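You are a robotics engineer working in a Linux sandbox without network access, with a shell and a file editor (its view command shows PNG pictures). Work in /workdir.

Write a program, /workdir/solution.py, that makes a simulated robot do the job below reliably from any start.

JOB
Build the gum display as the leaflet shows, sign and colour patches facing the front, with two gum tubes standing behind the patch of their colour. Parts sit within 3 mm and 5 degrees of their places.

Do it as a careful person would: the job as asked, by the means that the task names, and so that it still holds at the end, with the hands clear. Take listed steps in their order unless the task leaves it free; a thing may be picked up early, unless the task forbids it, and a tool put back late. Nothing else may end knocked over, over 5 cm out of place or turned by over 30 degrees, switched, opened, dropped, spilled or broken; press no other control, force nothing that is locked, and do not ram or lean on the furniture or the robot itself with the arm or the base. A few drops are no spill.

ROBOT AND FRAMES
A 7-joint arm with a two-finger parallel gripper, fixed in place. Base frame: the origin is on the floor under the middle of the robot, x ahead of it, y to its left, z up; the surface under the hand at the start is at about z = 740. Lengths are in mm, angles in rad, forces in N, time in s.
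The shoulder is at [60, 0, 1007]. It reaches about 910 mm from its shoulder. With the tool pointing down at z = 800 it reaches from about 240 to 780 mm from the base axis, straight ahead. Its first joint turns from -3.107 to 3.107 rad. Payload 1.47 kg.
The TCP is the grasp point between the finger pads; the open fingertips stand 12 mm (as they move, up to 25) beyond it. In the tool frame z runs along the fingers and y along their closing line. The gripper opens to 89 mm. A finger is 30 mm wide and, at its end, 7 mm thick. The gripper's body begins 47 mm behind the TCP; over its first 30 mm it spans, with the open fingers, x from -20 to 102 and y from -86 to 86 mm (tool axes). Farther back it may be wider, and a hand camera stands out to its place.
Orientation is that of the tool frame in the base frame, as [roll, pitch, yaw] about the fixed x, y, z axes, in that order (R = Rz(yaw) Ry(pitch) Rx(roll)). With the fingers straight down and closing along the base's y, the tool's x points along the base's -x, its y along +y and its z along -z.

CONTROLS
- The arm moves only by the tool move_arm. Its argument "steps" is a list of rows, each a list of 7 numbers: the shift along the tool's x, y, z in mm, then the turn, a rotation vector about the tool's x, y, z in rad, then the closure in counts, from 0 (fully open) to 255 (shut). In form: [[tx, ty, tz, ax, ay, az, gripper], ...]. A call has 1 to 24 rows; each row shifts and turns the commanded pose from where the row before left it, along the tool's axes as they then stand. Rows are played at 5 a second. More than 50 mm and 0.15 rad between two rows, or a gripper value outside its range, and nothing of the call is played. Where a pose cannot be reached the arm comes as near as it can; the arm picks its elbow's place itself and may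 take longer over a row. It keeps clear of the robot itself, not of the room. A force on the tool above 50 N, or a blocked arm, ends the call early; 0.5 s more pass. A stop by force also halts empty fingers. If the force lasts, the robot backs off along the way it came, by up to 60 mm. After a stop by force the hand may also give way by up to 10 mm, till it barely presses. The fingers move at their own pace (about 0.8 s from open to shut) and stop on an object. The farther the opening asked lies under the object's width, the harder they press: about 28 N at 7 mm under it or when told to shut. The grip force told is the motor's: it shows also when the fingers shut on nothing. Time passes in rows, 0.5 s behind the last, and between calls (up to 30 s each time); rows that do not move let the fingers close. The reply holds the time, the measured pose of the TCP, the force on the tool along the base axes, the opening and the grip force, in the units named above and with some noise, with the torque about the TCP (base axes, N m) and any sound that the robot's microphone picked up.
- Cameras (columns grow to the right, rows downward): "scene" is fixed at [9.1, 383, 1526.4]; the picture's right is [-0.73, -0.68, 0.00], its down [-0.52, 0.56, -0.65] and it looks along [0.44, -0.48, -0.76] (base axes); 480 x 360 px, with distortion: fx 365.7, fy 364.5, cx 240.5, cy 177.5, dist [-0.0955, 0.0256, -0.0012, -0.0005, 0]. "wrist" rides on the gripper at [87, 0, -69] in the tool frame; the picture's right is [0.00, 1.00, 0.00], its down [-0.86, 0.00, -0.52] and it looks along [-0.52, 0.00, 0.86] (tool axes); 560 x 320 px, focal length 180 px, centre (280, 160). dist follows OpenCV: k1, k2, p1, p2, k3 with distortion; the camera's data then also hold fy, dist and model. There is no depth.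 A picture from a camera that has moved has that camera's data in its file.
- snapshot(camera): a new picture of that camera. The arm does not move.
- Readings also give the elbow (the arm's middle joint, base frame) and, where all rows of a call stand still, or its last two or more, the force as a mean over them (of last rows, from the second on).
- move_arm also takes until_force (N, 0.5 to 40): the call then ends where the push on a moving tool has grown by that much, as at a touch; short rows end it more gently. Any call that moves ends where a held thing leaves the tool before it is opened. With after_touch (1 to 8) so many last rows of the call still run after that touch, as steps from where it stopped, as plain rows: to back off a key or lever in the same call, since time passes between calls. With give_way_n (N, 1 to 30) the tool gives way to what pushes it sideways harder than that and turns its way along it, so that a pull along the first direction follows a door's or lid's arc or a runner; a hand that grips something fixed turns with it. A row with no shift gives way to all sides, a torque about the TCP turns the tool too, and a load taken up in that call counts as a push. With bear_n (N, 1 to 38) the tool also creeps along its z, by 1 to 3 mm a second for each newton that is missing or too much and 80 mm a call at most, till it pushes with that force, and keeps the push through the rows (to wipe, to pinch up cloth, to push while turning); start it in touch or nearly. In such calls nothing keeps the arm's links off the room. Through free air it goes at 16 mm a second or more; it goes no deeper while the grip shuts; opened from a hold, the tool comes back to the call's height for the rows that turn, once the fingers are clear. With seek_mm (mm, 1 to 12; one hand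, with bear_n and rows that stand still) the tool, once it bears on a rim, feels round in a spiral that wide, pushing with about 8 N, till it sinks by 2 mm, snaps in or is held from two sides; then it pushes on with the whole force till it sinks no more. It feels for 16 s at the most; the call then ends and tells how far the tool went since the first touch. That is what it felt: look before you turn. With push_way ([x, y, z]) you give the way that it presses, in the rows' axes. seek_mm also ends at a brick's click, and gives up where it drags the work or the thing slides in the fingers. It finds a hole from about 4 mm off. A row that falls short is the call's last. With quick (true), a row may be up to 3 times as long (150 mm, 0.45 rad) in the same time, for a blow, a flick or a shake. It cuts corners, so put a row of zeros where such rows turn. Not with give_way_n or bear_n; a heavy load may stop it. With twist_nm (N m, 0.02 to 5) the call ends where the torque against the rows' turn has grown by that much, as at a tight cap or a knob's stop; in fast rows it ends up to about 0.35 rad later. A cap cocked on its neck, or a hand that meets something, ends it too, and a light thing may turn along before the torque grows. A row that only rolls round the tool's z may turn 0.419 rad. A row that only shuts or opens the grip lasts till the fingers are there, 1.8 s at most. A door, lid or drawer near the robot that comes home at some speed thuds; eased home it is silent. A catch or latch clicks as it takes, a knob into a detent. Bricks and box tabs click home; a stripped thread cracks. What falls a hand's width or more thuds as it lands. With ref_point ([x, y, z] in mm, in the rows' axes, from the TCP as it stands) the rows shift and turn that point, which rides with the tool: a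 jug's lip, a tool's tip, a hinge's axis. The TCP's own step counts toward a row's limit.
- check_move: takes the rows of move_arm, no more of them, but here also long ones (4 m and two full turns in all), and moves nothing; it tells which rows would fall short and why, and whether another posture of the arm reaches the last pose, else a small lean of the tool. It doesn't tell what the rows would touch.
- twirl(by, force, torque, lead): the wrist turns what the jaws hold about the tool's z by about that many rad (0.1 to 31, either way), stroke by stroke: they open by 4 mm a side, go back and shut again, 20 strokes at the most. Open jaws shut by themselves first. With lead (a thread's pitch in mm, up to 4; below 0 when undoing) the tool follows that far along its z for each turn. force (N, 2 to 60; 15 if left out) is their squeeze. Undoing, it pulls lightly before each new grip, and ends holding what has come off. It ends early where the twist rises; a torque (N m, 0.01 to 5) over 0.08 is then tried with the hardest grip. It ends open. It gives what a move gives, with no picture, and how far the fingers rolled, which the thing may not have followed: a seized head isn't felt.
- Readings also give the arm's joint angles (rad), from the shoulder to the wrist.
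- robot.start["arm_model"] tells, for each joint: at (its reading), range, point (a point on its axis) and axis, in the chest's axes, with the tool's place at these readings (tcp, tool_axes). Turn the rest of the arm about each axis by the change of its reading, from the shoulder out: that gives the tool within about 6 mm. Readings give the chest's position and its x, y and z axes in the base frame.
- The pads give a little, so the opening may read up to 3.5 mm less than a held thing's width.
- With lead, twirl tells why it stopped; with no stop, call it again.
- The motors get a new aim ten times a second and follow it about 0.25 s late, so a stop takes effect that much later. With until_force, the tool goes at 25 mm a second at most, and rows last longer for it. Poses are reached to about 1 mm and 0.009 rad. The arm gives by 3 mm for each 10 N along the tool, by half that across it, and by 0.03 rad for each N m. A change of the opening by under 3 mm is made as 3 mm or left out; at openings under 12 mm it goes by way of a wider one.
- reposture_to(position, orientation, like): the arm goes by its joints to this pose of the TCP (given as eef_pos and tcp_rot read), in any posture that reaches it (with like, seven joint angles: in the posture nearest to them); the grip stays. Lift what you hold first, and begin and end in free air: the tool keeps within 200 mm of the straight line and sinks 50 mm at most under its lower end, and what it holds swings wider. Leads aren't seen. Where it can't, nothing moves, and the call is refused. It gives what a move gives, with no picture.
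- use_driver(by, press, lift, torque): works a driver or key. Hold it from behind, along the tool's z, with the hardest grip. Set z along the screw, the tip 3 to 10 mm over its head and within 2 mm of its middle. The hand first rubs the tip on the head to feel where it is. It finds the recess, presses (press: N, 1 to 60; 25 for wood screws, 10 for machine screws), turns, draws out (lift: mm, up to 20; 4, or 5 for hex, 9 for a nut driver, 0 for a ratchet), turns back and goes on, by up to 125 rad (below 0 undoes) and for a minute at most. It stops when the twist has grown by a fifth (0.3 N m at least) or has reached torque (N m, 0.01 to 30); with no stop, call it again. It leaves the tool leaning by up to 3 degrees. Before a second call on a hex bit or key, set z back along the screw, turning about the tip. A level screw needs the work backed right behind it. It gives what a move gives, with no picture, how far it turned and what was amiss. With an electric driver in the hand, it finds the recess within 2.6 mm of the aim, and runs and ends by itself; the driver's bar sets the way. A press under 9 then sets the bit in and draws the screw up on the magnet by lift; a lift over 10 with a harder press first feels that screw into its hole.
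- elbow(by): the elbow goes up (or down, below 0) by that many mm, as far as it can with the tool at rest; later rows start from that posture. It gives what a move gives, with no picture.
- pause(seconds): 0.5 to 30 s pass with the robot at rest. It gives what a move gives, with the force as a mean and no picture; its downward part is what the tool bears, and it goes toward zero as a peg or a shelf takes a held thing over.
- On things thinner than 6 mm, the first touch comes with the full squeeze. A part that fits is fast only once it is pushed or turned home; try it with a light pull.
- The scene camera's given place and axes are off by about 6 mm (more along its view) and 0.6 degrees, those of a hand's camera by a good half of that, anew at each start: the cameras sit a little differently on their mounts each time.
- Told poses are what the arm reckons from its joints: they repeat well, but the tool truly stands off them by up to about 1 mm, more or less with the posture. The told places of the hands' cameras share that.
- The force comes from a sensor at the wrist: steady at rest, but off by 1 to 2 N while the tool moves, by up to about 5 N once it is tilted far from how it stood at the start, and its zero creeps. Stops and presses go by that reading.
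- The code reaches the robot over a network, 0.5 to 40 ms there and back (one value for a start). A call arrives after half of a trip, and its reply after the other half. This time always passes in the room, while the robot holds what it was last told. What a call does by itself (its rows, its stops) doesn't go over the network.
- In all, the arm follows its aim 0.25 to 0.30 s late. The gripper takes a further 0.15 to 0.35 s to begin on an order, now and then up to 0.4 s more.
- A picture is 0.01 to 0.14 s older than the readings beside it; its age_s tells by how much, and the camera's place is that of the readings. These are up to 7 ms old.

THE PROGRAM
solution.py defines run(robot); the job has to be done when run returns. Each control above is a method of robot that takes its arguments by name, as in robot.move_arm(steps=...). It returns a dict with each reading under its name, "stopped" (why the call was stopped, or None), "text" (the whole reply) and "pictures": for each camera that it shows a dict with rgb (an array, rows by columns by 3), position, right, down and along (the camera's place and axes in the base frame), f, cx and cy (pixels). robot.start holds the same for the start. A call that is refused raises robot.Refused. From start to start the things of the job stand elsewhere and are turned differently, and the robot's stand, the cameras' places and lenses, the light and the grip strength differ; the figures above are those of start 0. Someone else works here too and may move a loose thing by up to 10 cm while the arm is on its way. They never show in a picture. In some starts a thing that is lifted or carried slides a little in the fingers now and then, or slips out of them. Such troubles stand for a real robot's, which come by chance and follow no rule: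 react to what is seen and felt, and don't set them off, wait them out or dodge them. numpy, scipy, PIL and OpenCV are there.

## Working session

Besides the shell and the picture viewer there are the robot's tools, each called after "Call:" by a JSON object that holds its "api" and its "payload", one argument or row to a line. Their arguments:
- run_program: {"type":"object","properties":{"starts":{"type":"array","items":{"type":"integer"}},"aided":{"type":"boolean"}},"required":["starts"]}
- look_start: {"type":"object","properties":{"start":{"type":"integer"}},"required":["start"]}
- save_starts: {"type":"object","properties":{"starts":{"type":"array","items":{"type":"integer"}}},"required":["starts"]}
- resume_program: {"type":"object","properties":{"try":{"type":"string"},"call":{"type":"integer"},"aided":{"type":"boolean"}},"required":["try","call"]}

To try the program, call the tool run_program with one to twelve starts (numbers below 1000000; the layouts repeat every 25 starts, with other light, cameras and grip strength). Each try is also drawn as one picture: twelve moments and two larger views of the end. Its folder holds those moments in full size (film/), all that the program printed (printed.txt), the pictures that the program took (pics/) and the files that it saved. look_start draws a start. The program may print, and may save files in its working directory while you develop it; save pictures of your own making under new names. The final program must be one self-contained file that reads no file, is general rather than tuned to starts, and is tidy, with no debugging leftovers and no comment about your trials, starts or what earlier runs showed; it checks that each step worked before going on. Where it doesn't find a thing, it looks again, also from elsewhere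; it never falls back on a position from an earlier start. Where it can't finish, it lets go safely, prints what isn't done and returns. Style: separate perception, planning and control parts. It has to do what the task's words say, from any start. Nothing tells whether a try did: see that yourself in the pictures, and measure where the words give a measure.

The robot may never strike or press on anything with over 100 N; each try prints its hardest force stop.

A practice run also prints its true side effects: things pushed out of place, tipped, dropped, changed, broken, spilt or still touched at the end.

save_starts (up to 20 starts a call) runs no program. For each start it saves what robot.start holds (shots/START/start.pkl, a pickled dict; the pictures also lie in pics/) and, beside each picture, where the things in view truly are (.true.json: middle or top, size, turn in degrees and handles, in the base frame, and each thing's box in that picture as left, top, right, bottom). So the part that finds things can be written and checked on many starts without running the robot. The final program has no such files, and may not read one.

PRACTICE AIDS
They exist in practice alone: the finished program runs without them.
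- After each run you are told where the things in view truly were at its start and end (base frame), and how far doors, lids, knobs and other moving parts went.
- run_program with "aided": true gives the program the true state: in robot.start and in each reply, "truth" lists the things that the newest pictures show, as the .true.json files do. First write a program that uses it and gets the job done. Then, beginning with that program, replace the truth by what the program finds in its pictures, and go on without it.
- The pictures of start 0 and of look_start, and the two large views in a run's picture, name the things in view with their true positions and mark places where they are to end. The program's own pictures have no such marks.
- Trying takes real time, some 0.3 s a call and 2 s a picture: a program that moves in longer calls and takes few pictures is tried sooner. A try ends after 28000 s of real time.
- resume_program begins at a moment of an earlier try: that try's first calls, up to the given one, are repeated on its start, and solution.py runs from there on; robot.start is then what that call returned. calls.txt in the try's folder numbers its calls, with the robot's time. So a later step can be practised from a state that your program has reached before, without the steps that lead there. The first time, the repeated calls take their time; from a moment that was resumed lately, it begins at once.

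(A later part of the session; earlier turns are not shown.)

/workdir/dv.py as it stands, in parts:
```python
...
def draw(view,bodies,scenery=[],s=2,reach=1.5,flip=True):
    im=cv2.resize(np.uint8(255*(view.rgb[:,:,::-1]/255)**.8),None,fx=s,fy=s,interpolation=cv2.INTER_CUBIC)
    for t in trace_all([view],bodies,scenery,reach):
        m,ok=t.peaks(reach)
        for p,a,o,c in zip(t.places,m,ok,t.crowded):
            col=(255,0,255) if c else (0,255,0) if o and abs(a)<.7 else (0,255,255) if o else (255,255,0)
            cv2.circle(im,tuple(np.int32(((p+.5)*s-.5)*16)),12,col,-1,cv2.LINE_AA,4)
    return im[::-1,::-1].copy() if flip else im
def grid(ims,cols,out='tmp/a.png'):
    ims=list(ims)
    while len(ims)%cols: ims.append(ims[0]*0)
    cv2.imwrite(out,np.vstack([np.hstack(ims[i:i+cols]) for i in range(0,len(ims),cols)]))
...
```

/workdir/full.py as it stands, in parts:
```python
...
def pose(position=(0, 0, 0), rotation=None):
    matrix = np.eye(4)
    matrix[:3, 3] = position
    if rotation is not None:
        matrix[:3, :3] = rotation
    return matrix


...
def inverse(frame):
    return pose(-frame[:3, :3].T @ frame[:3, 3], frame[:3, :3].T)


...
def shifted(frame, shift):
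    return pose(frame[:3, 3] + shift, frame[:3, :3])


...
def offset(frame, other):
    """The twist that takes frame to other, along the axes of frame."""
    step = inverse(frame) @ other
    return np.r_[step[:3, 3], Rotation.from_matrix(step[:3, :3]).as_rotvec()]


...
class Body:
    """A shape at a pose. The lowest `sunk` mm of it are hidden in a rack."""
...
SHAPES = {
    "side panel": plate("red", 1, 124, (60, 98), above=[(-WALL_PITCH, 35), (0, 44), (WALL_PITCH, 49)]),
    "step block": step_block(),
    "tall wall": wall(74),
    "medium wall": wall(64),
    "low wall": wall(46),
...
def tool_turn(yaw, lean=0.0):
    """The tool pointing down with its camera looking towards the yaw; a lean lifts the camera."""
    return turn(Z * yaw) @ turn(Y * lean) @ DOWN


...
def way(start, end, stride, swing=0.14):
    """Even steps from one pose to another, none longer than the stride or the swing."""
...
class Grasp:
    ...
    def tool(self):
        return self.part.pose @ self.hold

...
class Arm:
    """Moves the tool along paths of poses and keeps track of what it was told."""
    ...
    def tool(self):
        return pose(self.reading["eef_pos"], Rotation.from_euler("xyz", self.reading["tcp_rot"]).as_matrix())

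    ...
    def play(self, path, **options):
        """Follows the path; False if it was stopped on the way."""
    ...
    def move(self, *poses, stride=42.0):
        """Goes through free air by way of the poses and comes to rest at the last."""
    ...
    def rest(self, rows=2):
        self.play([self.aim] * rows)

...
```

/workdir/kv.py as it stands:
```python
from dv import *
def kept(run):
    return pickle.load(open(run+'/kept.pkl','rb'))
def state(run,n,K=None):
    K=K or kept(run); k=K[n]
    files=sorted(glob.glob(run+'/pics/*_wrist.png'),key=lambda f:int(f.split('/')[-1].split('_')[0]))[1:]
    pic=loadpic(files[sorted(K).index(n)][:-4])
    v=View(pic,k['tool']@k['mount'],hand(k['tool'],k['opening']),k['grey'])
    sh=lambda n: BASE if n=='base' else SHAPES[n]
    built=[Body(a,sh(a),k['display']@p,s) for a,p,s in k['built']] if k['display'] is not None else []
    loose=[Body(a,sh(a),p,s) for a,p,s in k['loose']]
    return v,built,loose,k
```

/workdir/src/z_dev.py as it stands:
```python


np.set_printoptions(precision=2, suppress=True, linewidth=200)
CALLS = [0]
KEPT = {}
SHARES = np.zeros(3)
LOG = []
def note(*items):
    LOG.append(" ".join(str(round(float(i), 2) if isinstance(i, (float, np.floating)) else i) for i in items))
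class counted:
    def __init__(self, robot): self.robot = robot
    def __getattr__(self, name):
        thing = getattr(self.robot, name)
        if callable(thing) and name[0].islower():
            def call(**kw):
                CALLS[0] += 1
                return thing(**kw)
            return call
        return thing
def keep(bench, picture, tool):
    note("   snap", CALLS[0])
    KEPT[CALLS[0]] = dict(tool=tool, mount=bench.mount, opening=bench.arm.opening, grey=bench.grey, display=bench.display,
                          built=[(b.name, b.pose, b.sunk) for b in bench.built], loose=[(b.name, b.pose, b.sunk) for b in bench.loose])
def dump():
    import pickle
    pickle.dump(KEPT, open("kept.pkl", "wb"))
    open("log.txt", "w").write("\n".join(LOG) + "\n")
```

Call:
{"api": "resume_program", "payload": {
  "try": "017_start3",
  "call": 208
}}

```text
start 3: the program ran to its end; ended at 514 s after 56 calls; force stops 0; side effects: gd wall2 is still touched; picture: runs/019_start3/film.png
truly, at the start (base frame, mm): side panel middle [482.0, -285.0, 802.0], turned -90.0 degrees; side panel middle [482.0, -399.0, 802.0], turned -90.0 degrees; step block middle [462.0, 134.0, 763.0], turned -90.0 degrees; low wall middle [280.0, 107.0, 776.0], turned -90.0 degrees; medium wall middle [356.0, 107.0, 785.0], turned -90.0 degrees; tall wall middle [318.0, 107.0, 790.0], turned -90.0 degrees; lane divider middle [482.0, -247.0, 777.0], turned -90.0 degrees; lane divider middle [482.0, -323.0, 777.0], turned -90.0 degrees; lane divider middle [482.0, -361.0, 777.0], turned -90.0 degrees; sign post middle [540.0, 175.0, 820.0], turned -90.0 degrees; sign post middle [540.0, 95.0, 820.0], turned -90.0 degrees; header sign middle [394.0, 107.0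, 789.0], turned -90.0 degrees; teal gum tube middle [377.0, -246.0, 787.0], turned -55.0 degrees; teal gum tube middle [290.0, -316.0, 787.0], turned -106.0 degrees; orange gum tube middle [358.0, -384.0, 787.0], turned -21.0 degrees; orange gum tube middle [290.0, -180.0, 787.0], turned -140.0 degrees
truly, at the end (base frame, mm): side panel middle [495.0, -191.0, 806.0], turned -90.0 degrees; side panel middle [495.0, -1.0, 806.0], turned -90.0 degrees; step block middle [518.0, -96.0, 785.0], turned -90.0 degrees; low wall middle [280.0, 107.0, 776.0], turned -90.0 degrees; medium wall middle [356.0, 107.0, 785.0], turned -90.0 degrees; tall wall middle [543.0, -96.0, 808.0], turned -90.0 degrees; lane divider middle [482.0, -247.0, 777.0], turned -90.0 degrees; lane divider middle [482.0, -323.0, 777.0], turned -90.0 degrees; lane divider middle [482.0, -361.0, 777.0], turned -90.0 degrees; sign post middle [540.0, 175.0, 820.0], turned -90.0 degrees; sign post middle [540.0, 95.0, 820.0], turned -90.0 degrees; header sign middle [394.0, 107.0, 789.0], turned -90.0 degrees; teal gum tube middle [377.0, -246.0, 787.0], turned -55.0 degrees; teal gum tube middle [290.0, -316.0, 787.0], turned -106.0 degrees; orange gum tube middle [358.0, -384.0, 787.0], turned -21.0 degrees; orange gum tube middle [290.0, -180.0, 787.0], turned -140.0 degrees
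(1.5, 0) [ 2.1 -0.5] [np.float64(0.0)]
    seek 6.8 s [-0.1 -0.2 -0.1] [0.0, 0.3, 0.5] [-0.08, 0.03, 0.01] stopped in row 2: it sank and bears again, or is held from two sides; the commanded pose is now the measured one
(0, 2.0) [0.4 2.5] [np.float64(35.9), np.float64(-0.1)]
    seek 11.4 s [-0.5 -0.9  1.6] [-0.6, 0.3, -0.7] [-0.05, -0.08, 0.0] time: 365.3
eef_pos: [543.6, -96.0, 847.0]
tcp_rot: [-3.14, 0.038, -1.571]
force: [-0.6, 0.3, -0.7]
mean force: [-0.66, 0.2, 1.9]
torque: [-0.05, -0.08, 0.0]
gripper_widt
(2.5, -2.5) [ 2.6 -2.1] [np.float64(81.9), np.float64(0.0)]
    seek 11.6 s [-1.   1.1 -0.4] [-0.5, 0.0, 1.1] [0.06, 0.0, 0.06] stopped in row 2: it sank and bears again, or is held from two sides; the commanded pose is now the measured one
(0, -3.5) [ 0.3 -4. ] [np.float64(35.8), np.float64(-0.4)]
    seek 4.8 s [-1.7 -3.8 35.9] [-0.8, 0.6, 1.0] [-0.14, -0.03, -0.01] stopped in row 2: it sank and bears again, or is held from two sides; the commanded pose is now the measured one
    seek 17.2 s [-3.5 -4.3 35.2] [0.8, -6.8, 6.4] [-0.26, -0.11, -0.28] time: 442.6
eef_pos: [540.6, -99.4, 880.6]
tcp_rot: [-3.136, 0.003, -1.538]
force: [0.8, -6.8, 6.4]
mean force: [0.19, -0.89, 7.17]
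torque: [-0.26, -0.11, -0.28]
gripper_
    seek 17.2 s [-4.3 -6.  33.3] [0.1, 0.6, 8.7] [0.13, -0.1, -0.27] time: 461.0
eef_pos: [539.8, -101.1, 878.7]
tcp_rot: [-3.136, 0.024, -1.536]
force: [0.1, 0.6, 8.7]
mean force: [0.01, -1.59, 7.1]
torque: [0.13, -0.1, -0.27]
gripper_wid
(-3.5, 0.5) [-3.2  0.8] [np.float64(42.7), np.float64(35.8), np.float64(35.5)]
    seek 9.5 s [-0.8 -0.2 -1.8] [-0.5, -0.3, 0.0] [0.07, -0.05, 0.04] stopped in row 2: it sank and bears again, or is held from two sides; the commanded pose is now the measured one
(-2.5, 2.5) [-2.5  2.1] [np.float64(34.6), np.float64(-1.8)]
(0, 0) [-0.2  0.2] [np.float64(-1.7)]
```

```bash
cd /workdir && sed -n '/orange gum tube (-24/,/purple gum tube (-24/p' runs/017_start5/log.txt | grep -v "^check\|stopped\|snap\|line up" | cut -c1-130; export OMP_NUM_THREADS=1; python3 - <<'E'
from kv import *
ims=[]
hold=pose((-4.84,0,86.88),tool_turn(np.pi,.2))
for r,na,nb in (('5',454,457),('5',495,499)):
  for n in (na,nb):
    v,b,l,k=state('runs/017_start'+r,n)
    body=Body('d',SHAPES['orange gum tube' if na==454 else 'white gum tube'],k['tool']@inverse(hold),-1)
    s=4
    im=draw(v,[body],[],s=s,reach=2)
    ims.append(im[75*s:235*s,240*s:320*s])
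grid(ims,4)
E
```

```text
===== orange gum tube (-24.0, np.float64(23.75), 0) call 447
grasp [-4.84  0.   86.88] [180.    11.46] [ 2.02 14.4 ]
   see orange gum tube [ 0.76  0.52 -0.01 -0.51  0.02 -0.  ] 0.76 38 44 [0.67 0.96 0.85]
   see white gum tube [ 0.11  0.84  0.   -0.08  0.01 -0.  ] 0.58 7 10 [0.5  0.67 0.67]
   see purple gum tube [-0.65  0.96 -0.   -0.14 -0.23 -0.  ] 0.85 16 17 [0.8  0.86 0.89]
   at grasp [-0.59  0.31  0.31 -2.48 -4.98 -3.  ]
   closed 34.8 27.7 [0.2, 0.3, 0.5] [-0.52  0.41  0.43 -2.48 -4.98 -3.  ]
   A
   held [ -4.03   0.04   3.8    6.52 -13.09   1.66] [0.63 0.15 0.78 3.32 4.39 7.86] 0.9 58
   held [-0.5  -0.16  0.01  1.47  0.02  0.54] [0.16 0.15 0.1  3.17 0.99 5.91] 0.59 42
   lifted 34.8 [0.1, -0.1, -0.4] 
   width 34.8
   held [  0.59   0.18  -0.08   6.48 -10.76   1.46] [0.58 0.15 0.73 3.48 4.44 7.87] 0.79 52
   held [ 0.1   0.03 -0.    2.78 -0.26  1.24] [0.15 0.14 0.1  2.84 0.98 5.87] 0.79 52
   display [ 0.57  0.03  0.08 -0.04  0.1   1.99] 0.57 688
   gap 0.19 [0.3, 0.0, 0.4] [-0.01, 0.01, 0.01] [2.68 1.46 0.19]
   pressed 0.09 [-1.2, -0.7, 5.6] [-0.08, 0.0, 0.0]
move error [-1.8  -0.23 -1.03 -2.8   0.65  1.73]
   placed [ 2.73  0.05 -0.01 -0.06 -0.38  0.  ] 0.92
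===== purple gum tube (-24.0, np.float64(-23.75), 0) call 468
```

View /workdir/tmp/a.png

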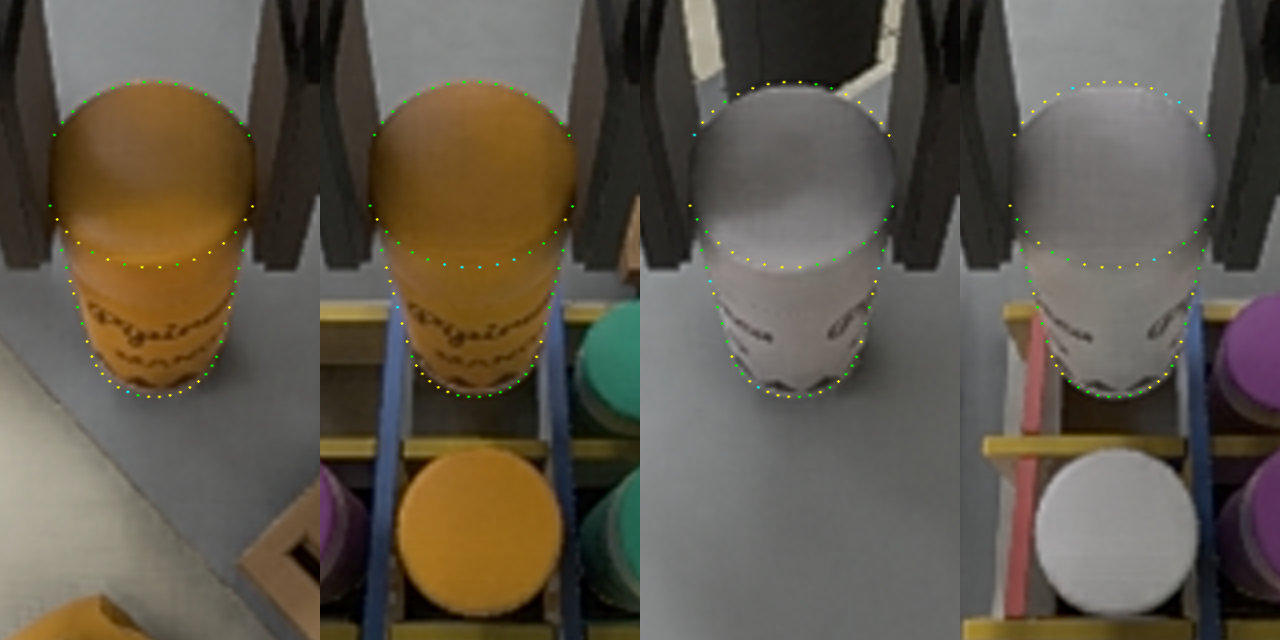

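```bash
cd /workdir && for s in 2 5; do grep "^   gap\|^=====" runs/017_start$s/log.txt | sed -n '/tube/,$p' | grep gap | sed 's/.*\] \[//' | tr '\n' ' '; echo; done; cat > exp3.py <<'E'
def run(robot):
    arm=Arm(robot)
    for yaw,lean in ((np.pi*1.25,0.2),(np.pi*1.25,0)):
      top=pose((490,320,1080),tool_turn(yaw,lean))
      for stride,force in ((1.8,4),(1.8,None),(5,4),(12,4)):
        arm.move(top); out=[]
        e0=arm.tool[:3,3]-arm.aim[:3,3]
        for k in range(2):
            arm.play(way(arm.aim,shifted(arm.aim,-42*Z),stride),**({'until_force':force} if force else {}))
            out.append(arm.tool[:3,3]-arm.aim[:3,3])
        arm.rest(3)
        print(lean,stride,force,e0,*out,arm.tool[:3,3]-arm.aim[:3,3],offset(arm.aim,arm.tool)[3:]*1e3,arm.reading['time'])
E
cat full.py exp3.py > solution.py
```

```text
-0.13 -0.55  0.48] -0.64 -0.66  0.08] -0.48 -0.15  0.31] -0.91 -0.57 -0.  ] -1.6  -1.68  0.52] -1.54 -0.97  0.6 ] 1.53 1.45 0.18]  0.15 -0.   -0.06] 
1.41 0.74 0.19]  0.64  1.38 -0.23] -0.22 -0.27  0.21]  1.26  1.27 -0.16] 1.02 1.74 0.35] 2.68 1.46 0.19] -0.16 -0.58 -0.17] 1.63 2.8  0.01] 
```

Call:
{"api": "run_program", "payload": {
  "starts": [5]
}}

```text
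start 5: the program ran to its end; ended at 94 s after 36 calls; force stops 0; side effects: none; picture: runs/020_start5/film.png
truly, at the start (base frame, mm): side panel middle [648.0, 175.0, 802.0], turned -45.0 degrees; side panel middle [729.0, 94.0, 802.0], turned -45.0 degrees; step block middle [338.0, 457.0, 763.0], turned -45.0 degrees; low wall middle [228.0, 309.0, 776.0], turned -45.0 degrees; medium wall middle [282.0, 363.0, 785.0], turned -45.0 degrees; tall wall middle [255.0, 336.0, 790.0], turned -45.0 degrees; lane divider middle [622.0, 202.0, 777.0], turned -45.0 degrees; lane divider middle [675.0, 148.0, 777.0], turned -45.0 degrees; lane divider middle [702.0, 121.0, 777.0], turned -45.0 degrees; sign post middle [364.0, 541.0, 820.0], turned -45.0 degrees; sign post middle [421.0, 484.0, 820.0], turned -45.0 degrees; header sign middle [309.0, 390.0, 789.0], turned -45.0 degrees; teal gum tube middle [535.0, 113.0, 787.0], turned -10.0 degrees; teal gum tube middle [535.0, 17.0, 787.0], turned -61.0 degrees; orange gum tube middle [631.0, 17.0, 787.0], turned 24.0 degrees; orange gum tube middle [438.0, 113.0, 787.0], turned -95.0 degrees
truly, at the end (base frame, mm): side panel middle [648.0, 175.0, 802.0], turned -45.0 degrees; side panel middle [729.0, 94.0, 802.0], turned -45.0 degrees; step block middle [338.0, 457.0, 763.0], turned -45.0 degrees; low wall middle [228.0, 309.0, 776.0], turned -45.0 degrees; medium wall middle [282.0, 363.0, 785.0], turned -45.0 degrees; tall wall middle [255.0, 336.0, 790.0], turned -45.0 degrees; lane divider middle [622.0, 202.0, 777.0], turned -45.0 degrees; lane divider middle [675.0, 148.0, 777.0], turned -45.0 degrees; lane divider middle [702.0, 121.0, 777.0], turned -45.0 degrees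; sign post middle [364.0, 541.0, 820.0], turned -45.0 degrees; sign post middle [421.0, 484.0, 820.0], turned -45.0 degrees; header sign middle [309.0, 390.0, 789.0], turned -45.0 degrees; teal gum tube middle [535.0, 113.0, 787.0], turned -10.0 degrees; teal gum tube middle [535.0, 17.0, 787.0], turned -61.0 degrees; orange gum tube middle [631.0, 17.0, 787.0], turned 24.0 degrees; orange gum tube middle [438.0, 113.0, 787.0], turned -95.0 degrees
0.2 1.8 4 [ 0.2 -0.4 -0.1] [0.7 0.5 1.2] [1.2 1.2 1.4] [1.3 1.2 1.8] [-1.67 -1.    0.39] 17.0
0.2 1.8 None [ 0.4 -0.2  0.4] [0.9 0.8 0.4] [1.1 1.3 1. ] [1.2 1.4 1.5] [-1.67 -1.    0.39] 31.9
0.2 5 4 [ 0.3  0.5 -0.5] [ 0.7  0.1 -0.8] [ 1.   0.3 -0.7] [ 0.9  0.3 -0.3] [-1.67 -1.    0.39] 40.8
0.2 12 4 [ 0.7  0.3 -0.9] [ 0.6  0.8 -1.7] [ 0.5  0.9 -1.1] [ 0.5  0.8 -0.7] [-1.67 -1.    0.39] 48.4
0 1.8 4 [ 0.5  0.  -0.4] [ 1.2 -0.1 -2.1] [ 1.1  1.  -3.9] [ 1.2  1.  -3.5] [3.59 4.   1.39] 62.1
0 1.8 None [0.8 0.  0.1] [ 0.5  0.  -1.1] [ 0.4  0.  -3.3] [ 0.4  0.1 -3. ] [-3.59 -2.    2.39] 77.0
0 5 4 [-0.1  0.6 -0.6] [-0.2  0.6 -0.2] [-0.3  0.2 -0.8] [-0.3  0.2 -0.5] [ 3.61  3.99 -7.61] 86.0
0 12 4 [-0.6  0.2 -0.7] [-0.3  0.3 -0.5] [-0.1  0.3 -0.6] [-0.2  0.3 -0.7] [ 3.6   1.99 -7.61] 93.5
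```

```bash
cd /workdir && ls && wc -l src/* && cat build.sh && cat src/a_model.py
```

```text
ab.py
ba1.py
ba2.py
ba3.py
ba4.py
build.sh
devfit.py
devlib.py
dv.py
exp1.py
exp2.py
exp3.py
full.py
head_dev.py
kv.py
montage.py
pics
runs
shots
solution.py
src
start0
sub.py
t_a.py
t_base.py
t_bias.py
t_d.py
t_held.py
t_plan.py
t_s.py
t_survey.py
tmp
  396 src/a_model.py
  274 src/b_edges.py
  163 src/c_find.py
  211 src/d_plan.py
  109 src/e_arm.py
  346 src/f_job.py
   27 src/z_dev.py
 1526 total
#!/bin/bash
# dev build: full.py (with notes) -> solution.py ; "./build.sh final" strips the notes
cd /workdir; cat src/[a-f]_*.py > tmp/body.py
if [ "$1" = final ]; then grep -v '#DEV' tmp/body.py > solution.py; else cat tmp/body.py src/z_dev.py > full.py; cp full.py solution.py; fi
"""Builds the gum display of the leaflet and stocks it with gum tubes.

The file has five parts: geometry and the shapes of the kit, perception, planning, control,
and the job itself. Lengths are in mm, angles in rad; a pose is a 4 x 4 matrix.
"""
from dataclasses import dataclass, replace
from functools import cached_property, lru_cache
from itertools import product

import cv2
import numpy as np
from scipy.ndimage import gaussian_filter, gaussian_filter1d
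from scipy.optimize import least_squares, linear_sum_assignment
from scipy.spatial import ConvexHull, cKDTree
from scipy.spatial.transform import Rotation

cv2.setNumThreads(1)


class Trouble(Exception):
    """The job cannot go on."""


class Setback(Trouble):
    """A step did not work out, but can be begun again."""


# ======================================================================================
# Geometry
# ======================================================================================

X, Y, Z = np.eye(3)


def turn(vector):
    return Rotation.from_rotvec(np.asarray(vector, float)).as_matrix()


def pose(position=(0, 0, 0), rotation=None):
    matrix = np.eye(4)
    matrix[:3, 3] = position
    if rotation is not None:
        matrix[:3, :3] = rotation
    return matrix


def upright(position, yaw):
    return pose(position, turn(Z * yaw))


def inverse(frame):
    return pose(-frame[:3, :3].T @ frame[:3, 3], frame[:3, :3].T)


def carry(frame, points):
    return np.asarray(points, float) @ frame[:3, :3].T + frame[:3, 3]


def shifted(frame, shift):
    return pose(frame[:3, 3] + shift, frame[:3, :3])


def nudged(frame, twist):
    """The frame after a shift and a turn along its own axes."""
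    return frame @ pose(twist[:3], turn(twist[3:]))


def offset(frame, other):
    """The twist that takes frame to other, along the axes of frame."""
    step = inverse(frame) @ other
    return np.r_[step[:3, 3], Rotation.from_matrix(step[:3, :3]).as_rotvec()]


def heading(frame):
    return np.arctan2(frame[1, 0], frame[0, 0])


def wrapped(angle):
    return (angle + np.pi) % (2 * np.pi) - np.pi


def unit(vectors):
    return vectors / np.maximum(np.linalg.norm(vectors, axis=-1, keepdims=True), 1e-9)


def circle(radius, count, centre=(0, 0)):
    angles = 2 * np.pi * np.arange(count) / count
    return np.c_[np.cos(angles), np.sin(angles)] * radius + centre


def rectangle(x0, x1, y0, y1):
    return np.array([(x0, y0), (x1, y0), (x1, y1), (x0, y1)], float)


def extruded(outline, axis, level):
    """A flat outline as points in space, at the given level along the axis."""
    return np.insert(np.asarray(outline, float), axis, level, axis=1)


def prism(outline, axis, low, high):
    return np.vstack([extruded(outline, axis, low), extruded(outline, axis, high)])


class Solid:
    """A convex body, held as its corners and its bounding planes."""

    def __init__(self, corners):
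        self.corners = np.asarray(corners, float)
        planes = np.unique(np.round(ConvexHull(self.corners).equations, 5), axis=0)
        self.normals, self.levels = planes[:, :3], -planes[:, 3]

    def distance(self, points):
        """A lower bound of each point's distance from the solid; negative inside it."""
        return (points @ self.normals.T - self.levels).max(axis=1)

    def blocks(self, eye, points, grow):
        """Which sight lines from the eye to the points cross the solid, grown by a margin."""
        gap = self.levels + grow - self.normals @ eye
        rate = (points - eye) @ self.normals.T
        crossing = gap / np.where(np.abs(rate) < 1e-9, 1e-9, rate)
        enter = np.where(rate < 0, crossing, 0).max(axis=1)
        leave = np.where(rate >= 0, crossing, 1).min(axis=1)
        return np.maximum(enter, 0) < np.minimum(leave, 1)


class Shape:
    """A rigid thing: convex solids that fill it, and the edges that a camera may see."""

    SPACING = 1.25

    def __init__(self, colour=None, period=2 * np.pi):
        self.colour = colour
        self.period = period  # the turn about z after which its outline is the same; 0 if round
        self.solids = []
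        self.edges = []

    def add_edge(self, start, end, face, other_face, kind="sharp"):
        """kind: 'sharp' has corners at its ends, 'arc' has none, 'round' shows only in profile."""
        self.edges.append((start, end, face, other_face, kind))

    def add_prism_edges(self, outline, axis, low, high, curved=False):
        """The edges of an anticlockwise outline that is drawn out along an axis."""
        along = np.eye(3)[axis]
        sides = np.roll(outline, -1, axis=0) - outline
        normals = extruded(unit(np.c_[sides[:, 1], -sides[:, 0]]), axis, 0)
        lower, upper = extruded(outline, axis, low), extruded(outline, axis, high)
        for i, normal in enumerate(normals):
            j = (i + 1) % len(outline)
            blunt = normal @ normals[j] > 0.35 and max(abs(normal[2]), abs(normals[j][2])) > 0.9
            self.add_edge(lower[i], lower[j], -along, normal, "arc" if curved else "sharp")
            self.add_edge(upper[i], upper[j], along, normal, "arc" if curved else "sharp")
            self.add_edge(lower[j], upper[j], normal, normals[j], "round" if curved or blunt else "sharp")

    def add_opening(self, outline, height, curved=False):
        """The rim of a hole in a top face."""
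        rim = extruded(outline, 2, height)
        for start, end in zip(rim, np.roll(rim, -1, axis=0)):
            self.add_edge(start, end, Z, Z, "arc" if curved else "sharp")

    @cached_property
    def hull(self):
        return Solid(np.vstack([solid.corners for solid in self.solids]))

    @cached_property
    def bounds(self):
        return self.hull.corners.min(axis=0), self.hull.corners.max(axis=0)

    @cached_property
    def box(self):
        low, high = self.bounds
        return Solid(prism(rectangle(low[0], high[0], low[1], high[1]), 2, low[2], high[2]))

    @cached_property
    def samples(self):
        """Points along all edges, as a table of arrays."""
        rows = []
        for number, (start, end, face, other_face, kind) in enumerate(self.edges):
            length = np.linalg.norm(end - start)
            count = int(length / 2 / self.SPACING)
            if kind == "arc":
                number = -1 - round(start[2])
            for rank in range(-count, count + 1):
                along = rank * self.SPACING
                rows.append(((start + end) / 2 + along * (end - start) / length,
                             (end - start) / length, face, other_face, number, rank,
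                             99.0 if kind == "arc" else length / 2 - abs(along), kind == "round"))
        names = "point tangent face other_face edge rank margin round".split()
        return {name: np.array(column) for name, column in zip(names, zip(*rows))}

    @cached_property
    def crown(self):
        """Points round the top faces, the angles of their normals, and a point on top, mid-way."""
        table = self.samples
        faces = np.stack([table["face"], table["other_face"]])
        rows = np.flatnonzero((faces[..., 2].max(axis=0) > 0.9) & (np.abs(table["tangent"][:, 2]) < 0.4))
        rows = rows[table["point"][rows, 2] > self.top(table["point"][rows]) - 1]
        rows = rows[np.linspace(0, len(rows) - 1, min(len(rows), 80)).astype(int)]
        normals = np.arctan2(table["tangent"][rows, 0], -table["tangent"][rows, 1])
        spot = np.array([[4.5, 0, 0]] if self.bounds[1][0] > 5 else [[0, 9, 0]], float)
        return table["point"][rows], normals, spot[0] + Z * self.top(spot)

    def top(self, points):
        """The height of the hull's top over each of the points."""
        up = self.hull.normals[:, 2] > 0.5
        normals, levels = self.hull.normals[up], self.hull.levels[up]
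        return ((levels - points[:, :2] @ normals[:, :2].T) / normals[:, 2]).min(axis=1)

    @cached_property
    def skin(self):
        """Points on the edges and across the faces of the solids, for clearance tests."""
        clouds = []
        for solid in self.solids:
            pairs = np.array(np.triu_indices(len(solid.corners), 1)).T
            for start, end in solid.corners[pairs]:
                clouds.append(np.linspace(start, end, int(np.linalg.norm(end - start) / 3) + 2))
        cloud = np.vstack(clouds)
        depth = np.min([solid.distance(cloud) for solid in self.solids], axis=0)
        cloud = cloud[depth > -0.5]
        return cloud[np.unique(np.round(cloud / 2.5), axis=0, return_index=True)[1]]


@dataclass(eq=False)
class Body:
    """A shape at a pose. The lowest `sunk` mm of it are hidden in a rack."""
    name: str
    shape: Shape
    pose: np.ndarray
    sunk: float = -1.0

    @property
    def position(self):
        return self.pose[:3, 3]

    def at(self, new_pose, sunk=None):
        return Body(self.name, self.shape, new_pose, self.sunk if sunk is None else sunk)


# ======================================================================================
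# The kit, as the leaflet shows it
#
# The display's frame lies on top of the base, midway between its two slots: x points to
# the back, y to the left, z up. A part's frame lies in the middle of its underside and is
# parallel to the display's frame once the part is in place.
# ======================================================================================

THICKNESS = 5.0
NOTCH = 5.6
CHAMFER = 1.5
BASE_HEIGHT = 22.0
BASE_FRONT, BASE_BACK, BASE_HALF_WIDTH = -72.0, 93.0, 113.7
SLOT_Y, SLOT_DEPTH = 95.0, 14.0
WALL_PITCH, LANE_PITCH = 48.0, 47.5
STEP_HEIGHT, DIVIDER_LEVEL = 28.0, 30.0
POST_X, POST_Y, POST_HEIGHT, SOCKET_DEPTH, FORK_DEPTH = 76.0, 75.0, 135.0, 14.0, 30.0
TUBE_RADIUS, TUBE_HEIGHT = 17.5, 76.0
LANES = LANE_PITCH * np.array([1.5, 0.5, -0.5, -1.5])
PATCH_HEIGHT = 23.0
FLAVOURS = ("teal", "orange", "purple", "white")


def notched_line(half_length, first, last, notches, width):
    """The upper or lower border of a plate; notches are pairs of place and inner level."""
    def level(place):
        return np.interp(place, (-half_length, half_length), (first, last))

    line = [(-half_length, first)]
    for place, inner in notches:
        left, right = place - width / 2, place + width / 2
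        bevel = CHAMFER * np.sign(inner - level(place))
        line += [(left - CHAMFER, level(left - CHAMFER)), (left, level(left) + bevel), (left, inner),
                 (right, inner), (right, level(right) + bevel), (right + CHAMFER, level(right + CHAMFER))]
    return np.array(line + [(half_length, last)], float)


def plate(colour, axis, length, heights, above=(), below=(), thickness=THICKNESS, notch=NOTCH):
    """An upright plate whose faces look along the axis, with notches from above and below."""
    top = notched_line(length / 2, *heights, above, notch)
    bottom = notched_line(length / 2, 0, 0, below, notch)
    shape = Shape(colour, np.pi if heights[0] == heights[1] else 2 * np.pi)
    shape.add_prism_edges(np.vstack([bottom, top[::-1]]), axis, -thickness / 2, thickness / 2)
    cuts = np.unique(np.r_[top[:, 0], bottom[:, 0]])
    for left, right in zip(cuts, cuts[1:]):
        strip = [(place, np.interp(place + inward, *line.T)) for line in (top, bottom)
                 for place, inward in ((left, 1e-4), (right, -1e-4))]
        shape.solids.append(Solid(prism(strip, axis, -thickness / 2, thickness / 2)))
    return shape


def wall(height):
    return plate("yellow", 0, 216, (height, height),
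                 above=[(lane * LANE_PITCH, (height + 30) / 2) for lane in (-1, 0, 1)],
                 below=[(side * SLOT_Y, height / 2) for side in (-1, 1)])


def base_plate():
    shape = Shape("white")
    outline = rectangle(BASE_FRONT, BASE_BACK, -BASE_HALF_WIDTH, BASE_HALF_WIDTH)
    shape.solids.append(Solid(prism(outline, 2, -BASE_HEIGHT, 0)))
    shape.add_opening(outline, 0)
    for side in (-1, 1):
        slot, socket = side * SLOT_Y, side * POST_Y
        shape.add_opening(rectangle(-62.3, 62.3, slot - NOTCH / 2, slot + NOTCH / 2), 0)
        shape.add_opening(rectangle(POST_X - 6.3, POST_X + 6.3, socket - 8.3, socket + 8.3), 0)
    return shape


def step_block():
    shape = Shape("black", np.pi)
    outline = rectangle(-19, 19, -88, 88)
    shape.solids.append(Solid(prism(outline, 2, 0, STEP_HEIGHT)))
    shape.add_prism_edges(outline, 2, 0, STEP_HEIGHT)
    for side in (-1, 1):
        shape.add_opening(circle(4.3, 12, (0, side * LANE_PITCH)), STEP_HEIGHT, curved=True)
    return shape


def gum_tube(colour):
    shape = Shape(colour, 0)
    shape.solids.append(Solid(prism(circle(TUBE_RADIUS - 0.2, 12), 2, 0, TUBE_HEIGHT)))
    shape.add_prism_edges(circle(TUBE_RADIUS, 40), 2, 0, TUBE_HEIGHT, curved=True)
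    return shape


BASE = base_plate()
SHAPES = {
    "side panel": plate("red", 1, 124, (60, 98), above=[(-WALL_PITCH, 35), (0, 44), (WALL_PITCH, 49)]),
    "step block": step_block(),
    "tall wall": wall(74),
    "medium wall": wall(64),
    "low wall": wall(46),
    "lane divider": plate("blue", 1, 120, (24, 48), below=[(-WALL_PITCH, 8), (0, 17), (WALL_PITCH, 22)]),
    "sign post": plate("red", 1, 12, (POST_HEIGHT, POST_HEIGHT), above=[(0, POST_HEIGHT - FORK_DEPTH)],
                       thickness=16, notch=3.6),
    "header sign": plate("white", 0, 210, (72, 72), thickness=3),
    **{f"{colour} gum tube": gum_tube(colour) for colour in FLAVOURS},
}


def footing(name):
    """How high a waiting part stands over the mat, and how much of it its rack hides."""
    if name.endswith(("tube", "block")):
        return 0.0, 1.0
    return 4.0, 18.0 if name == "sign post" else 12.0


def rack_under(part):
    """The piece of rack round the foot of a waiting part."""
    (left, near, _), (right, far, _) = part.shape.bounds
    shape = Shape()
    shape.solids.append(Solid(prism(rectangle(left - 17, right + 17, near - 17, far + 17), 2, -4, part.sunk - 2)))
    return Body("rack", shape, part.pose)


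# ======================================================================================
# The hand, in the tool's frame
# ======================================================================================

FULL_OPENING = 88.8
LINK = 55.0


def link_angle(opening):
    return np.arcsin((opening / 2 - 8.95) / LINK)


def fingertip(opening):
    """How far the fingertips stand beyond the TCP: they swing on parallel links."""
    return LINK * np.cos(link_angle(opening)) - 30.0


@lru_cache(maxsize=None)
def hand_shape(opening):
    shape = Shape()
    tip, inner, swing = fingertip(opening), opening / 2, link_angle(opening)
    pivot = np.array([35.0, -91.0])
    joint = pivot + LINK * np.array([np.sin(swing), np.cos(swing)])
    elbow = pivot + 49.8 * np.array([np.sin(swing + 0.383), np.cos(swing + 0.383)])
    pieces = [(rectangle(inner, inner + 7, tip - 8, tip), 15),
              (rectangle(inner, inner + 11.5, tip - 40, tip - 8), 16),
              ([(inner, tip - 40), (inner + 19, tip - 40), (inner + 33, tip - 56),
                (inner + 33, tip - 68), (inner, tip - 68)], 17),
              ([(inner, tip - 68), (inner + 22, tip - 68), (30, -76), (10, -76)], 18),
              (np.vstack([circle(7.5, 6, corner) for corner in (pivot, elbow, joint)]), 8)]
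    for outline, half_width in pieces:
        for side in (-1, 1):
            shape.solids.append(Solid(prism(np.array(outline) * (side, 1), 0, -half_width, half_width)))
    housing = np.vstack([extruded(rectangle(-26, 26, -51, 51), 2, -66), extruded(circle(44, 8), 2, -150)])
    wrist = prism(circle(48, 8), 2, -260, -150)
    electronics = prism(rectangle(-58, -30, -19, 19), 2, -130, -77)
    camera = prism([(30, -130), (110, -90), (103, -60), (75, -66), (30, -110)], 1, -20, 20)
    shape.solids += [Solid(corners) for corners in (housing, wrist, electronics, camera)]
    return shape


def hand(tool, opening):
    return Body("hand", hand_shape(int(round(opening))), tool)
```

```bash
cd /workdir && cat src/b_edges.py
```

```text
# ======================================================================================
# Perception: pictures, and fitting known shapes to their edges
# ======================================================================================

HUES = {  # middle and half width of the hue in degrees, least saturation
    "red": (2, 17, 0.42), "orange": (38, 17, 0.62), "yellow": (48, 15, 0.5),
    "teal": (162, 30, 0.35), "blue": (221, 24, 0.3), "purple": (298, 28, 0.3),
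}


def ramp(value, zero, one):
    return np.clip((value - zero) / (one - zero), 0, 1)


def likeness(rgb, colour, grey):
    """How much each pixel looks like the colour, from 0 to 1; grey is the mat's colour."""
    balanced = np.float32(rgb * (grey.mean() / grey))
    hue, saturation, value = cv2.split(cv2.cvtColor(balanced, cv2.COLOR_RGB2HSV))
    if colour in HUES:
        middle, width, least = HUES[colour]
        apart = np.abs((hue - middle + 180) % 360 - 180)
        return ramp(apart, width, 0.6 * width) * ramp(saturation, 0.65 * least, least)
    brightness = np.log(np.maximum(value, 1) / grey.mean())
    if colour == "black":
        return ramp(brightness, -0.2, -1.0) * ramp(saturation, 0.6, 0.4)
    return ramp(brightness, -0.2, 0.35) * ramp(saturation, 0.35, 0.22)


def pixels(image, places):
    """The image's values at places between its pixels."""
    places = np.float32(places)
    grid = places.reshape(len(places), -1, 2)
    values = cv2.remap(image, grid[..., 0], grid[..., 1], cv2.INTER_LINEAR, borderMode=cv2.BORDER_REPLICATE)
    return values.reshape(places.shape[:-1] + image.shape[2:])


def told_place(picture):
    axes = np.array([picture["right"], picture["down"], picture["along"]], float).T
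    return pose(picture["position"], Rotation.from_matrix(axes).as_matrix())


class View:
    """A picture with its camera's pose (x right, y down, z along) and the hand that shows in it."""

    LIP = 44  # rows of the hand camera's picture that its housing may cover

    def __init__(self, picture, place, hand_body=None, grey=None):
        self.rgb = np.float32(picture["rgb"])
        self.focal = np.array([picture["f"], picture.get("fy", picture["f"])])
        self.centre = np.array([picture["cx"], picture["cy"]]) - 0.5
        self.lens = picture.get("dist")
        self.place = place
        self.hand = hand_body
        self.grey = np.median(self.rgb.reshape(-1, 3), axis=0) if grey is None else grey
        self.maps = {}

    @property
    def eye(self):
        return self.place[:3, 3]

    @cached_property
    def tones(self):
        """The picture on a scale on which dark and bright edges have a like contrast."""
        return 16 * np.sqrt(self.rgb + 8)

    def likeness(self, colour):
        if colour not in self.maps:
            self.maps[colour] = likeness(cv2.GaussianBlur(self.rgb, (0, 0), 0.6), colour, self.grey)
        return self.maps[colour]

    def project(self, points):
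        """The pixels of points, and whether they lie in the picture."""
        local = carry(inverse(self.place), points)
        flat = local[..., :2] / np.maximum(local[..., 2:], 1.0)
        spread = (flat ** 2).sum(axis=-1, keepdims=True)
        inside = local[..., 2] > 10
        if self.lens is not None:
            k1, k2, p1, p2, k3 = self.lens
            inside &= spread[..., 0] < 1.2 * ((self.centre / self.focal) ** 2).sum() + 0.2
            flat = (flat * (1 + spread * (k1 + spread * (k2 + spread * k3)) + 2 * flat @ [[p2], [p1]])
                    + spread * [p2, p1])
        places = flat * self.focal + self.centre
        size = np.array(self.rgb.shape[1::-1]) - (0, self.LIP if self.hand else 0)
        return places, inside & ((places > 2) & (places < size - 3)).all(axis=-1)

    def pull(self, points, normals):
        """How many pixels each point moves along its normal for a mm along x, y and z."""
        local = carry(inverse(self.place), points)
        flat = normals * self.focal / local[:, 2:]
        return np.c_[flat, -(flat * local[:, :2]).sum(axis=1) / local[:, 2]] @ self.place[:3, :3].T

    def hides(self, body, points, grow):
        """Which of the points the body covers."""
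        back = inverse(body.pose)
        eye, local = carry(back, self.eye), carry(back, points)
        near = np.flatnonzero(body.shape.box.blocks(eye, local, grow))
        hidden = np.zeros(len(points), bool)
        for solid in body.shape.solids:
            if len(near) and solid.distance(eye[None])[0] > 3 + grow or grow < 0:
                hidden[near] |= solid.blocks(eye, local[near], grow)
        return hidden

    @cached_property
    def open_pixels(self):
        """1 where the picture shows something else than the hand."""
        mask = np.ones(self.rgb.shape[:2], np.float32)
        for solid in self.hand.shape.solids[:-3] if self.hand else ():
            corners = self.project(carry(self.hand.pose, solid.corners))[0]
            cv2.fillConvexPoly(mask, cv2.convexHull(np.int32(np.clip(corners, -3000, 3000))), 0)
        return cv2.erode(mask, np.ones((13, 13), np.uint8))


class Traces:
    """Points on the edges of a body that a view should show, with the picture across each."""

    STEP = 0.25

    def __init__(self, view, body, scenery, reach, spacing=3.5):
        self.view = view
        table = body.shape.samples
        sight = carry(inverse(body.pose), view.eye) - table["point"]
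        shown = [(table[face] * sight).sum(axis=1) > 0 for face in ("face", "other_face")]
        profile = shown[0] != shown[1]
        rows = np.flatnonzero((profile | shown[0] & ~table["round"]) & (table["point"][:, 2] > body.sunk))
        points = carry(body.pose, table["point"][rows])
        places, inside = view.project(points)
        inside[inside] = ~view.hides(body, points[inside], -0.05)
        for other in scenery + [view.hand] * bool(view.hand):
            inside[inside] = ~view.hides(other, points[inside], 1.2)
        rows, points, places = rows[inside], points[inside], places[inside]

        axes = body.pose[:3, :3]
        run = (view.project(points + 0.1 * table["tangent"][rows] @ axes.T)[0] - places) * 10
        scale = np.linalg.norm(run, axis=1)
        normals = unit(np.c_[-run[:, 1], run[:, 0]])
        outward = (table["face"][rows] + table["other_face"][rows]) @ axes.T
        normals[(view.pull(points, normals) * outward).sum(axis=1) < 0] *= -1
        stride = np.maximum(np.round(spacing / (Shape.SPACING * scale + 1e-3)), 1)
        keep = (table["rank"][rows] % stride == 0) & (table["margin"][rows] * scale > 1.6)
        self.crowded = self._crowded(places, normals, table["edge"][rows])[keep]
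        self.points, self.places, self.normals = points[keep], places[keep], normals[keep]
        self.profile = profile[rows][keep]
        self.trust = self._trust(self.normals, table["edge"][rows][keep])
        self.steps = np.arange(-reach - 2, reach + 2.01, self.STEP)
        self.strength = self._strength(body.shape.colour) if len(self) else np.zeros((0, len(self.steps)))

    def __len__(self):
        return len(self.points)

    @staticmethod
    def _crowded(places, normals, edges):
        """Points with another edge so close beside them that the two blur into one."""
        crowded = np.zeros(len(places), bool)
        first, second = cKDTree(places).query_pairs(3.5, output_type="ndarray").T
        apart = np.abs(((places[first] - places[second]) * normals[first]).sum(axis=1))
        parallel = np.abs((normals[first] * normals[second]).sum(axis=1)) > 0.9
        close = (edges[first] != edges[second]) & parallel & (apart > 0.45) & (apart < 2.2)
        crowded[first[close]] = crowded[second[close]] = True
        return crowded

    @staticmethod
    def _trust(normals, edges):
        """A weight for each point: the points of one straight stretch share their errors."""
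        stretch = 16 * edges + np.rint(np.arctan2(normals[:, 1], normals[:, 0]) * 4 / np.pi) % 8
        _, member, size = np.unique(stretch, return_inverse=True, return_counts=True)
        return 1 / (1 + size[member] / 6)

    def _strength(self, colour):
        """The contrast at each step along the normals, where the body's colour lies inside."""
        line = self.places[:, None] + self.steps[:, None] * self.normals[:, None]
        beside = np.c_[-self.normals[:, 1], self.normals[:, 0]][:, None]
        tones = np.mean([pixels(self.view.tones, line + k * beside) for k in (-1, 0, 1)], axis=0)
        slope = gaussian_filter1d(tones, 0.6 / self.STEP, axis=1, order=1) / self.STEP
        strength = np.linalg.norm(slope, axis=2)
        if colour in HUES:
            inner = pixels(self.view.likeness(colour), line - 1.5 * self.normals[:, None])
            strength *= gaussian_filter1d(ramp(inner, 0.0, 0.3), 1.5 / self.STEP, axis=1) > 0.25
        return strength

    def peaks(self, reach, about=0.0):
        """For each point the step to the best edge within reach of about, and whether there is one."""
        middle = self.strength[:, 1:-1]
        summit = (middle >= self.strength[:, :-2]) & (middle > self.strength[:, 2:]) & (middle > 4.5)
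        summit &= (self.strength[:, :-2] > 0) & (self.strength[:, 2:] > 0)
        steps = self.steps[1:-1] - np.reshape(about, (-1, 1))
        merit = np.where(summit & (np.abs(steps) <= reach), middle * np.exp(-(steps / reach) ** 2), 0)
        best, row = merit.argmax(axis=1) + 1, np.arange(len(self))
        left, top, right = (self.strength[row, best + k] for k in (-1, 0, 1))
        fine = (left - right) / (2 * np.minimum(left - 2 * top + right, -1e-6))
        return self.steps[best] + self.STEP * np.clip(fine, -1, 1), merit.max(axis=1, initial=0) > 0

    def slopes(self, frame):
        """How far each point moves across its edge for a twist of the frame that carries it."""
        pull = self.view.pull(self.points, self.normals)
        return np.c_[pull @ frame[:3, :3], np.cross(self.points - frame[:3, 3], pull) @ frame[:3, :3]]


def robust_step(slopes, misses, trust, drift, spread, scale):
    """The least-squares step for edge misses with outliers, and for a prior on each unknown."""
    step = np.zeros(len(spread))
    for width in scale * np.array([4, 2, 1.5, 1, 1, 1]):
        weights = trust / (1 + ((misses - slopes @ step) / width) ** 2) ** 2 / 0.35 ** 2
        normal = slopes.T @ (slopes * weights[:, None]) + np.diag(1 / spread ** 2)
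        step = np.linalg.solve(normal, slopes.T @ (weights * misses) - drift / spread ** 2)
    return step, np.linalg.inv(normal)


@dataclass
class Fit:
    pose: np.ndarray
    support: float      # the share of edge points found, with weight on those that run crosswise
    count: int          # how many edge points were found
    expected: int       # how many should have shown
    doubt: np.ndarray   # the covariance of the pose, as a twist along its own axes


def moved(bodies, frame, new_frame):
    change = new_frame @ inverse(frame)
    return [body.at(change @ body.pose) for body in bodies]


def trace_all(views, bodies, scenery, reach, spacing=3.5):
    traces = [Traces(view, body, [other for other in bodies if other is not body] + scenery, reach, spacing)
              for view in views for body in bodies]
    return [trace for trace in traces if len(trace)]


def search(views, bodies, scenery, frame, ranges, reach):
    """The frame at which the bodies' edges gather most contrast, out of a grid of twists.

    ranges maps an axis of the twist to the values to try on it."""
    traces = trace_all(views, bodies, scenery, reach, spacing=6)
    if not traces:
        return frame
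    grid = np.stack(np.meshgrid(*ranges.values(), indexing="ij"), axis=-1).reshape(-1, len(ranges))
    score = np.zeros(len(grid))
    for trace in traces:
        strength = gaussian_filter1d(trace.strength / (trace.strength + 10), 0.6 / Traces.STEP, axis=1)
        strength[:, [0, -1]] = np.median(strength)
        places = (trace.slopes(frame)[:, list(ranges)] @ grid.T - trace.steps[0]) / Traces.STEP
        columns = np.clip(np.rint(places).astype(int), 0, len(trace.steps) - 1)
        score += np.take_along_axis(strength, columns, axis=1).sum(axis=0)
    twist = np.zeros(6)
    twist[list(ranges)] = grid[score.argmax()]
    return nudged(frame, twist)


def fit(views, bodies, scenery, frame, spread, start=None, reaches=(2.5, 1.5, 1.2)):
    """Moves bodies that are fixed to a frame till their edges lie on those in the views.

    spread tells how far the frame is expected to lie from where it is given. Blur makes
    outlines look a little wider or narrower than they are; that swell is a seventh unknown."""
    spread, current = np.asarray(spread, float), frame if start is None else start
    for reach in reaches:
        traces = trace_all(views, moved(bodies, frame, current), scenery, reach)
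        if not traces:
            return Fit(current, 0.0, 0, 0, np.diag(spread ** 2))
        misses, found = (np.concatenate(column) for column in zip(*(t.peaks(reach) for t in traces)))
        slopes = np.vstack([np.c_[trace.slopes(current), trace.profile] for trace in traces])
        trust = np.concatenate([trace.trust for trace in traces])
        clear = ~np.concatenate([trace.crowded for trace in traces])
        use = found & clear
        step, doubt = robust_step(slopes[use], misses[use], trust[use], np.r_[offset(frame, current), 0],
                                  np.r_[spread, 0.4], reach / 2.5)
        current = nudged(current, step[:6])
        good = use & (np.abs(misses - slopes @ step) < 0.85)
        says = (unit(slopes[:, :3]) ** 2)[:, :2]
        says = np.c_[says > 2 * says[:, ::-1], np.ones(len(says))]
        shares = (good @ says + 1) / (clear @ says + 2)
        count, expected, support = int(good.sum()), int(clear.sum()), float(shares[2] + shares.min()) / 2
        SHARES[:] = shares  #DEV
    return Fit(current, support, count, expected, doubt[:6, :6])
```

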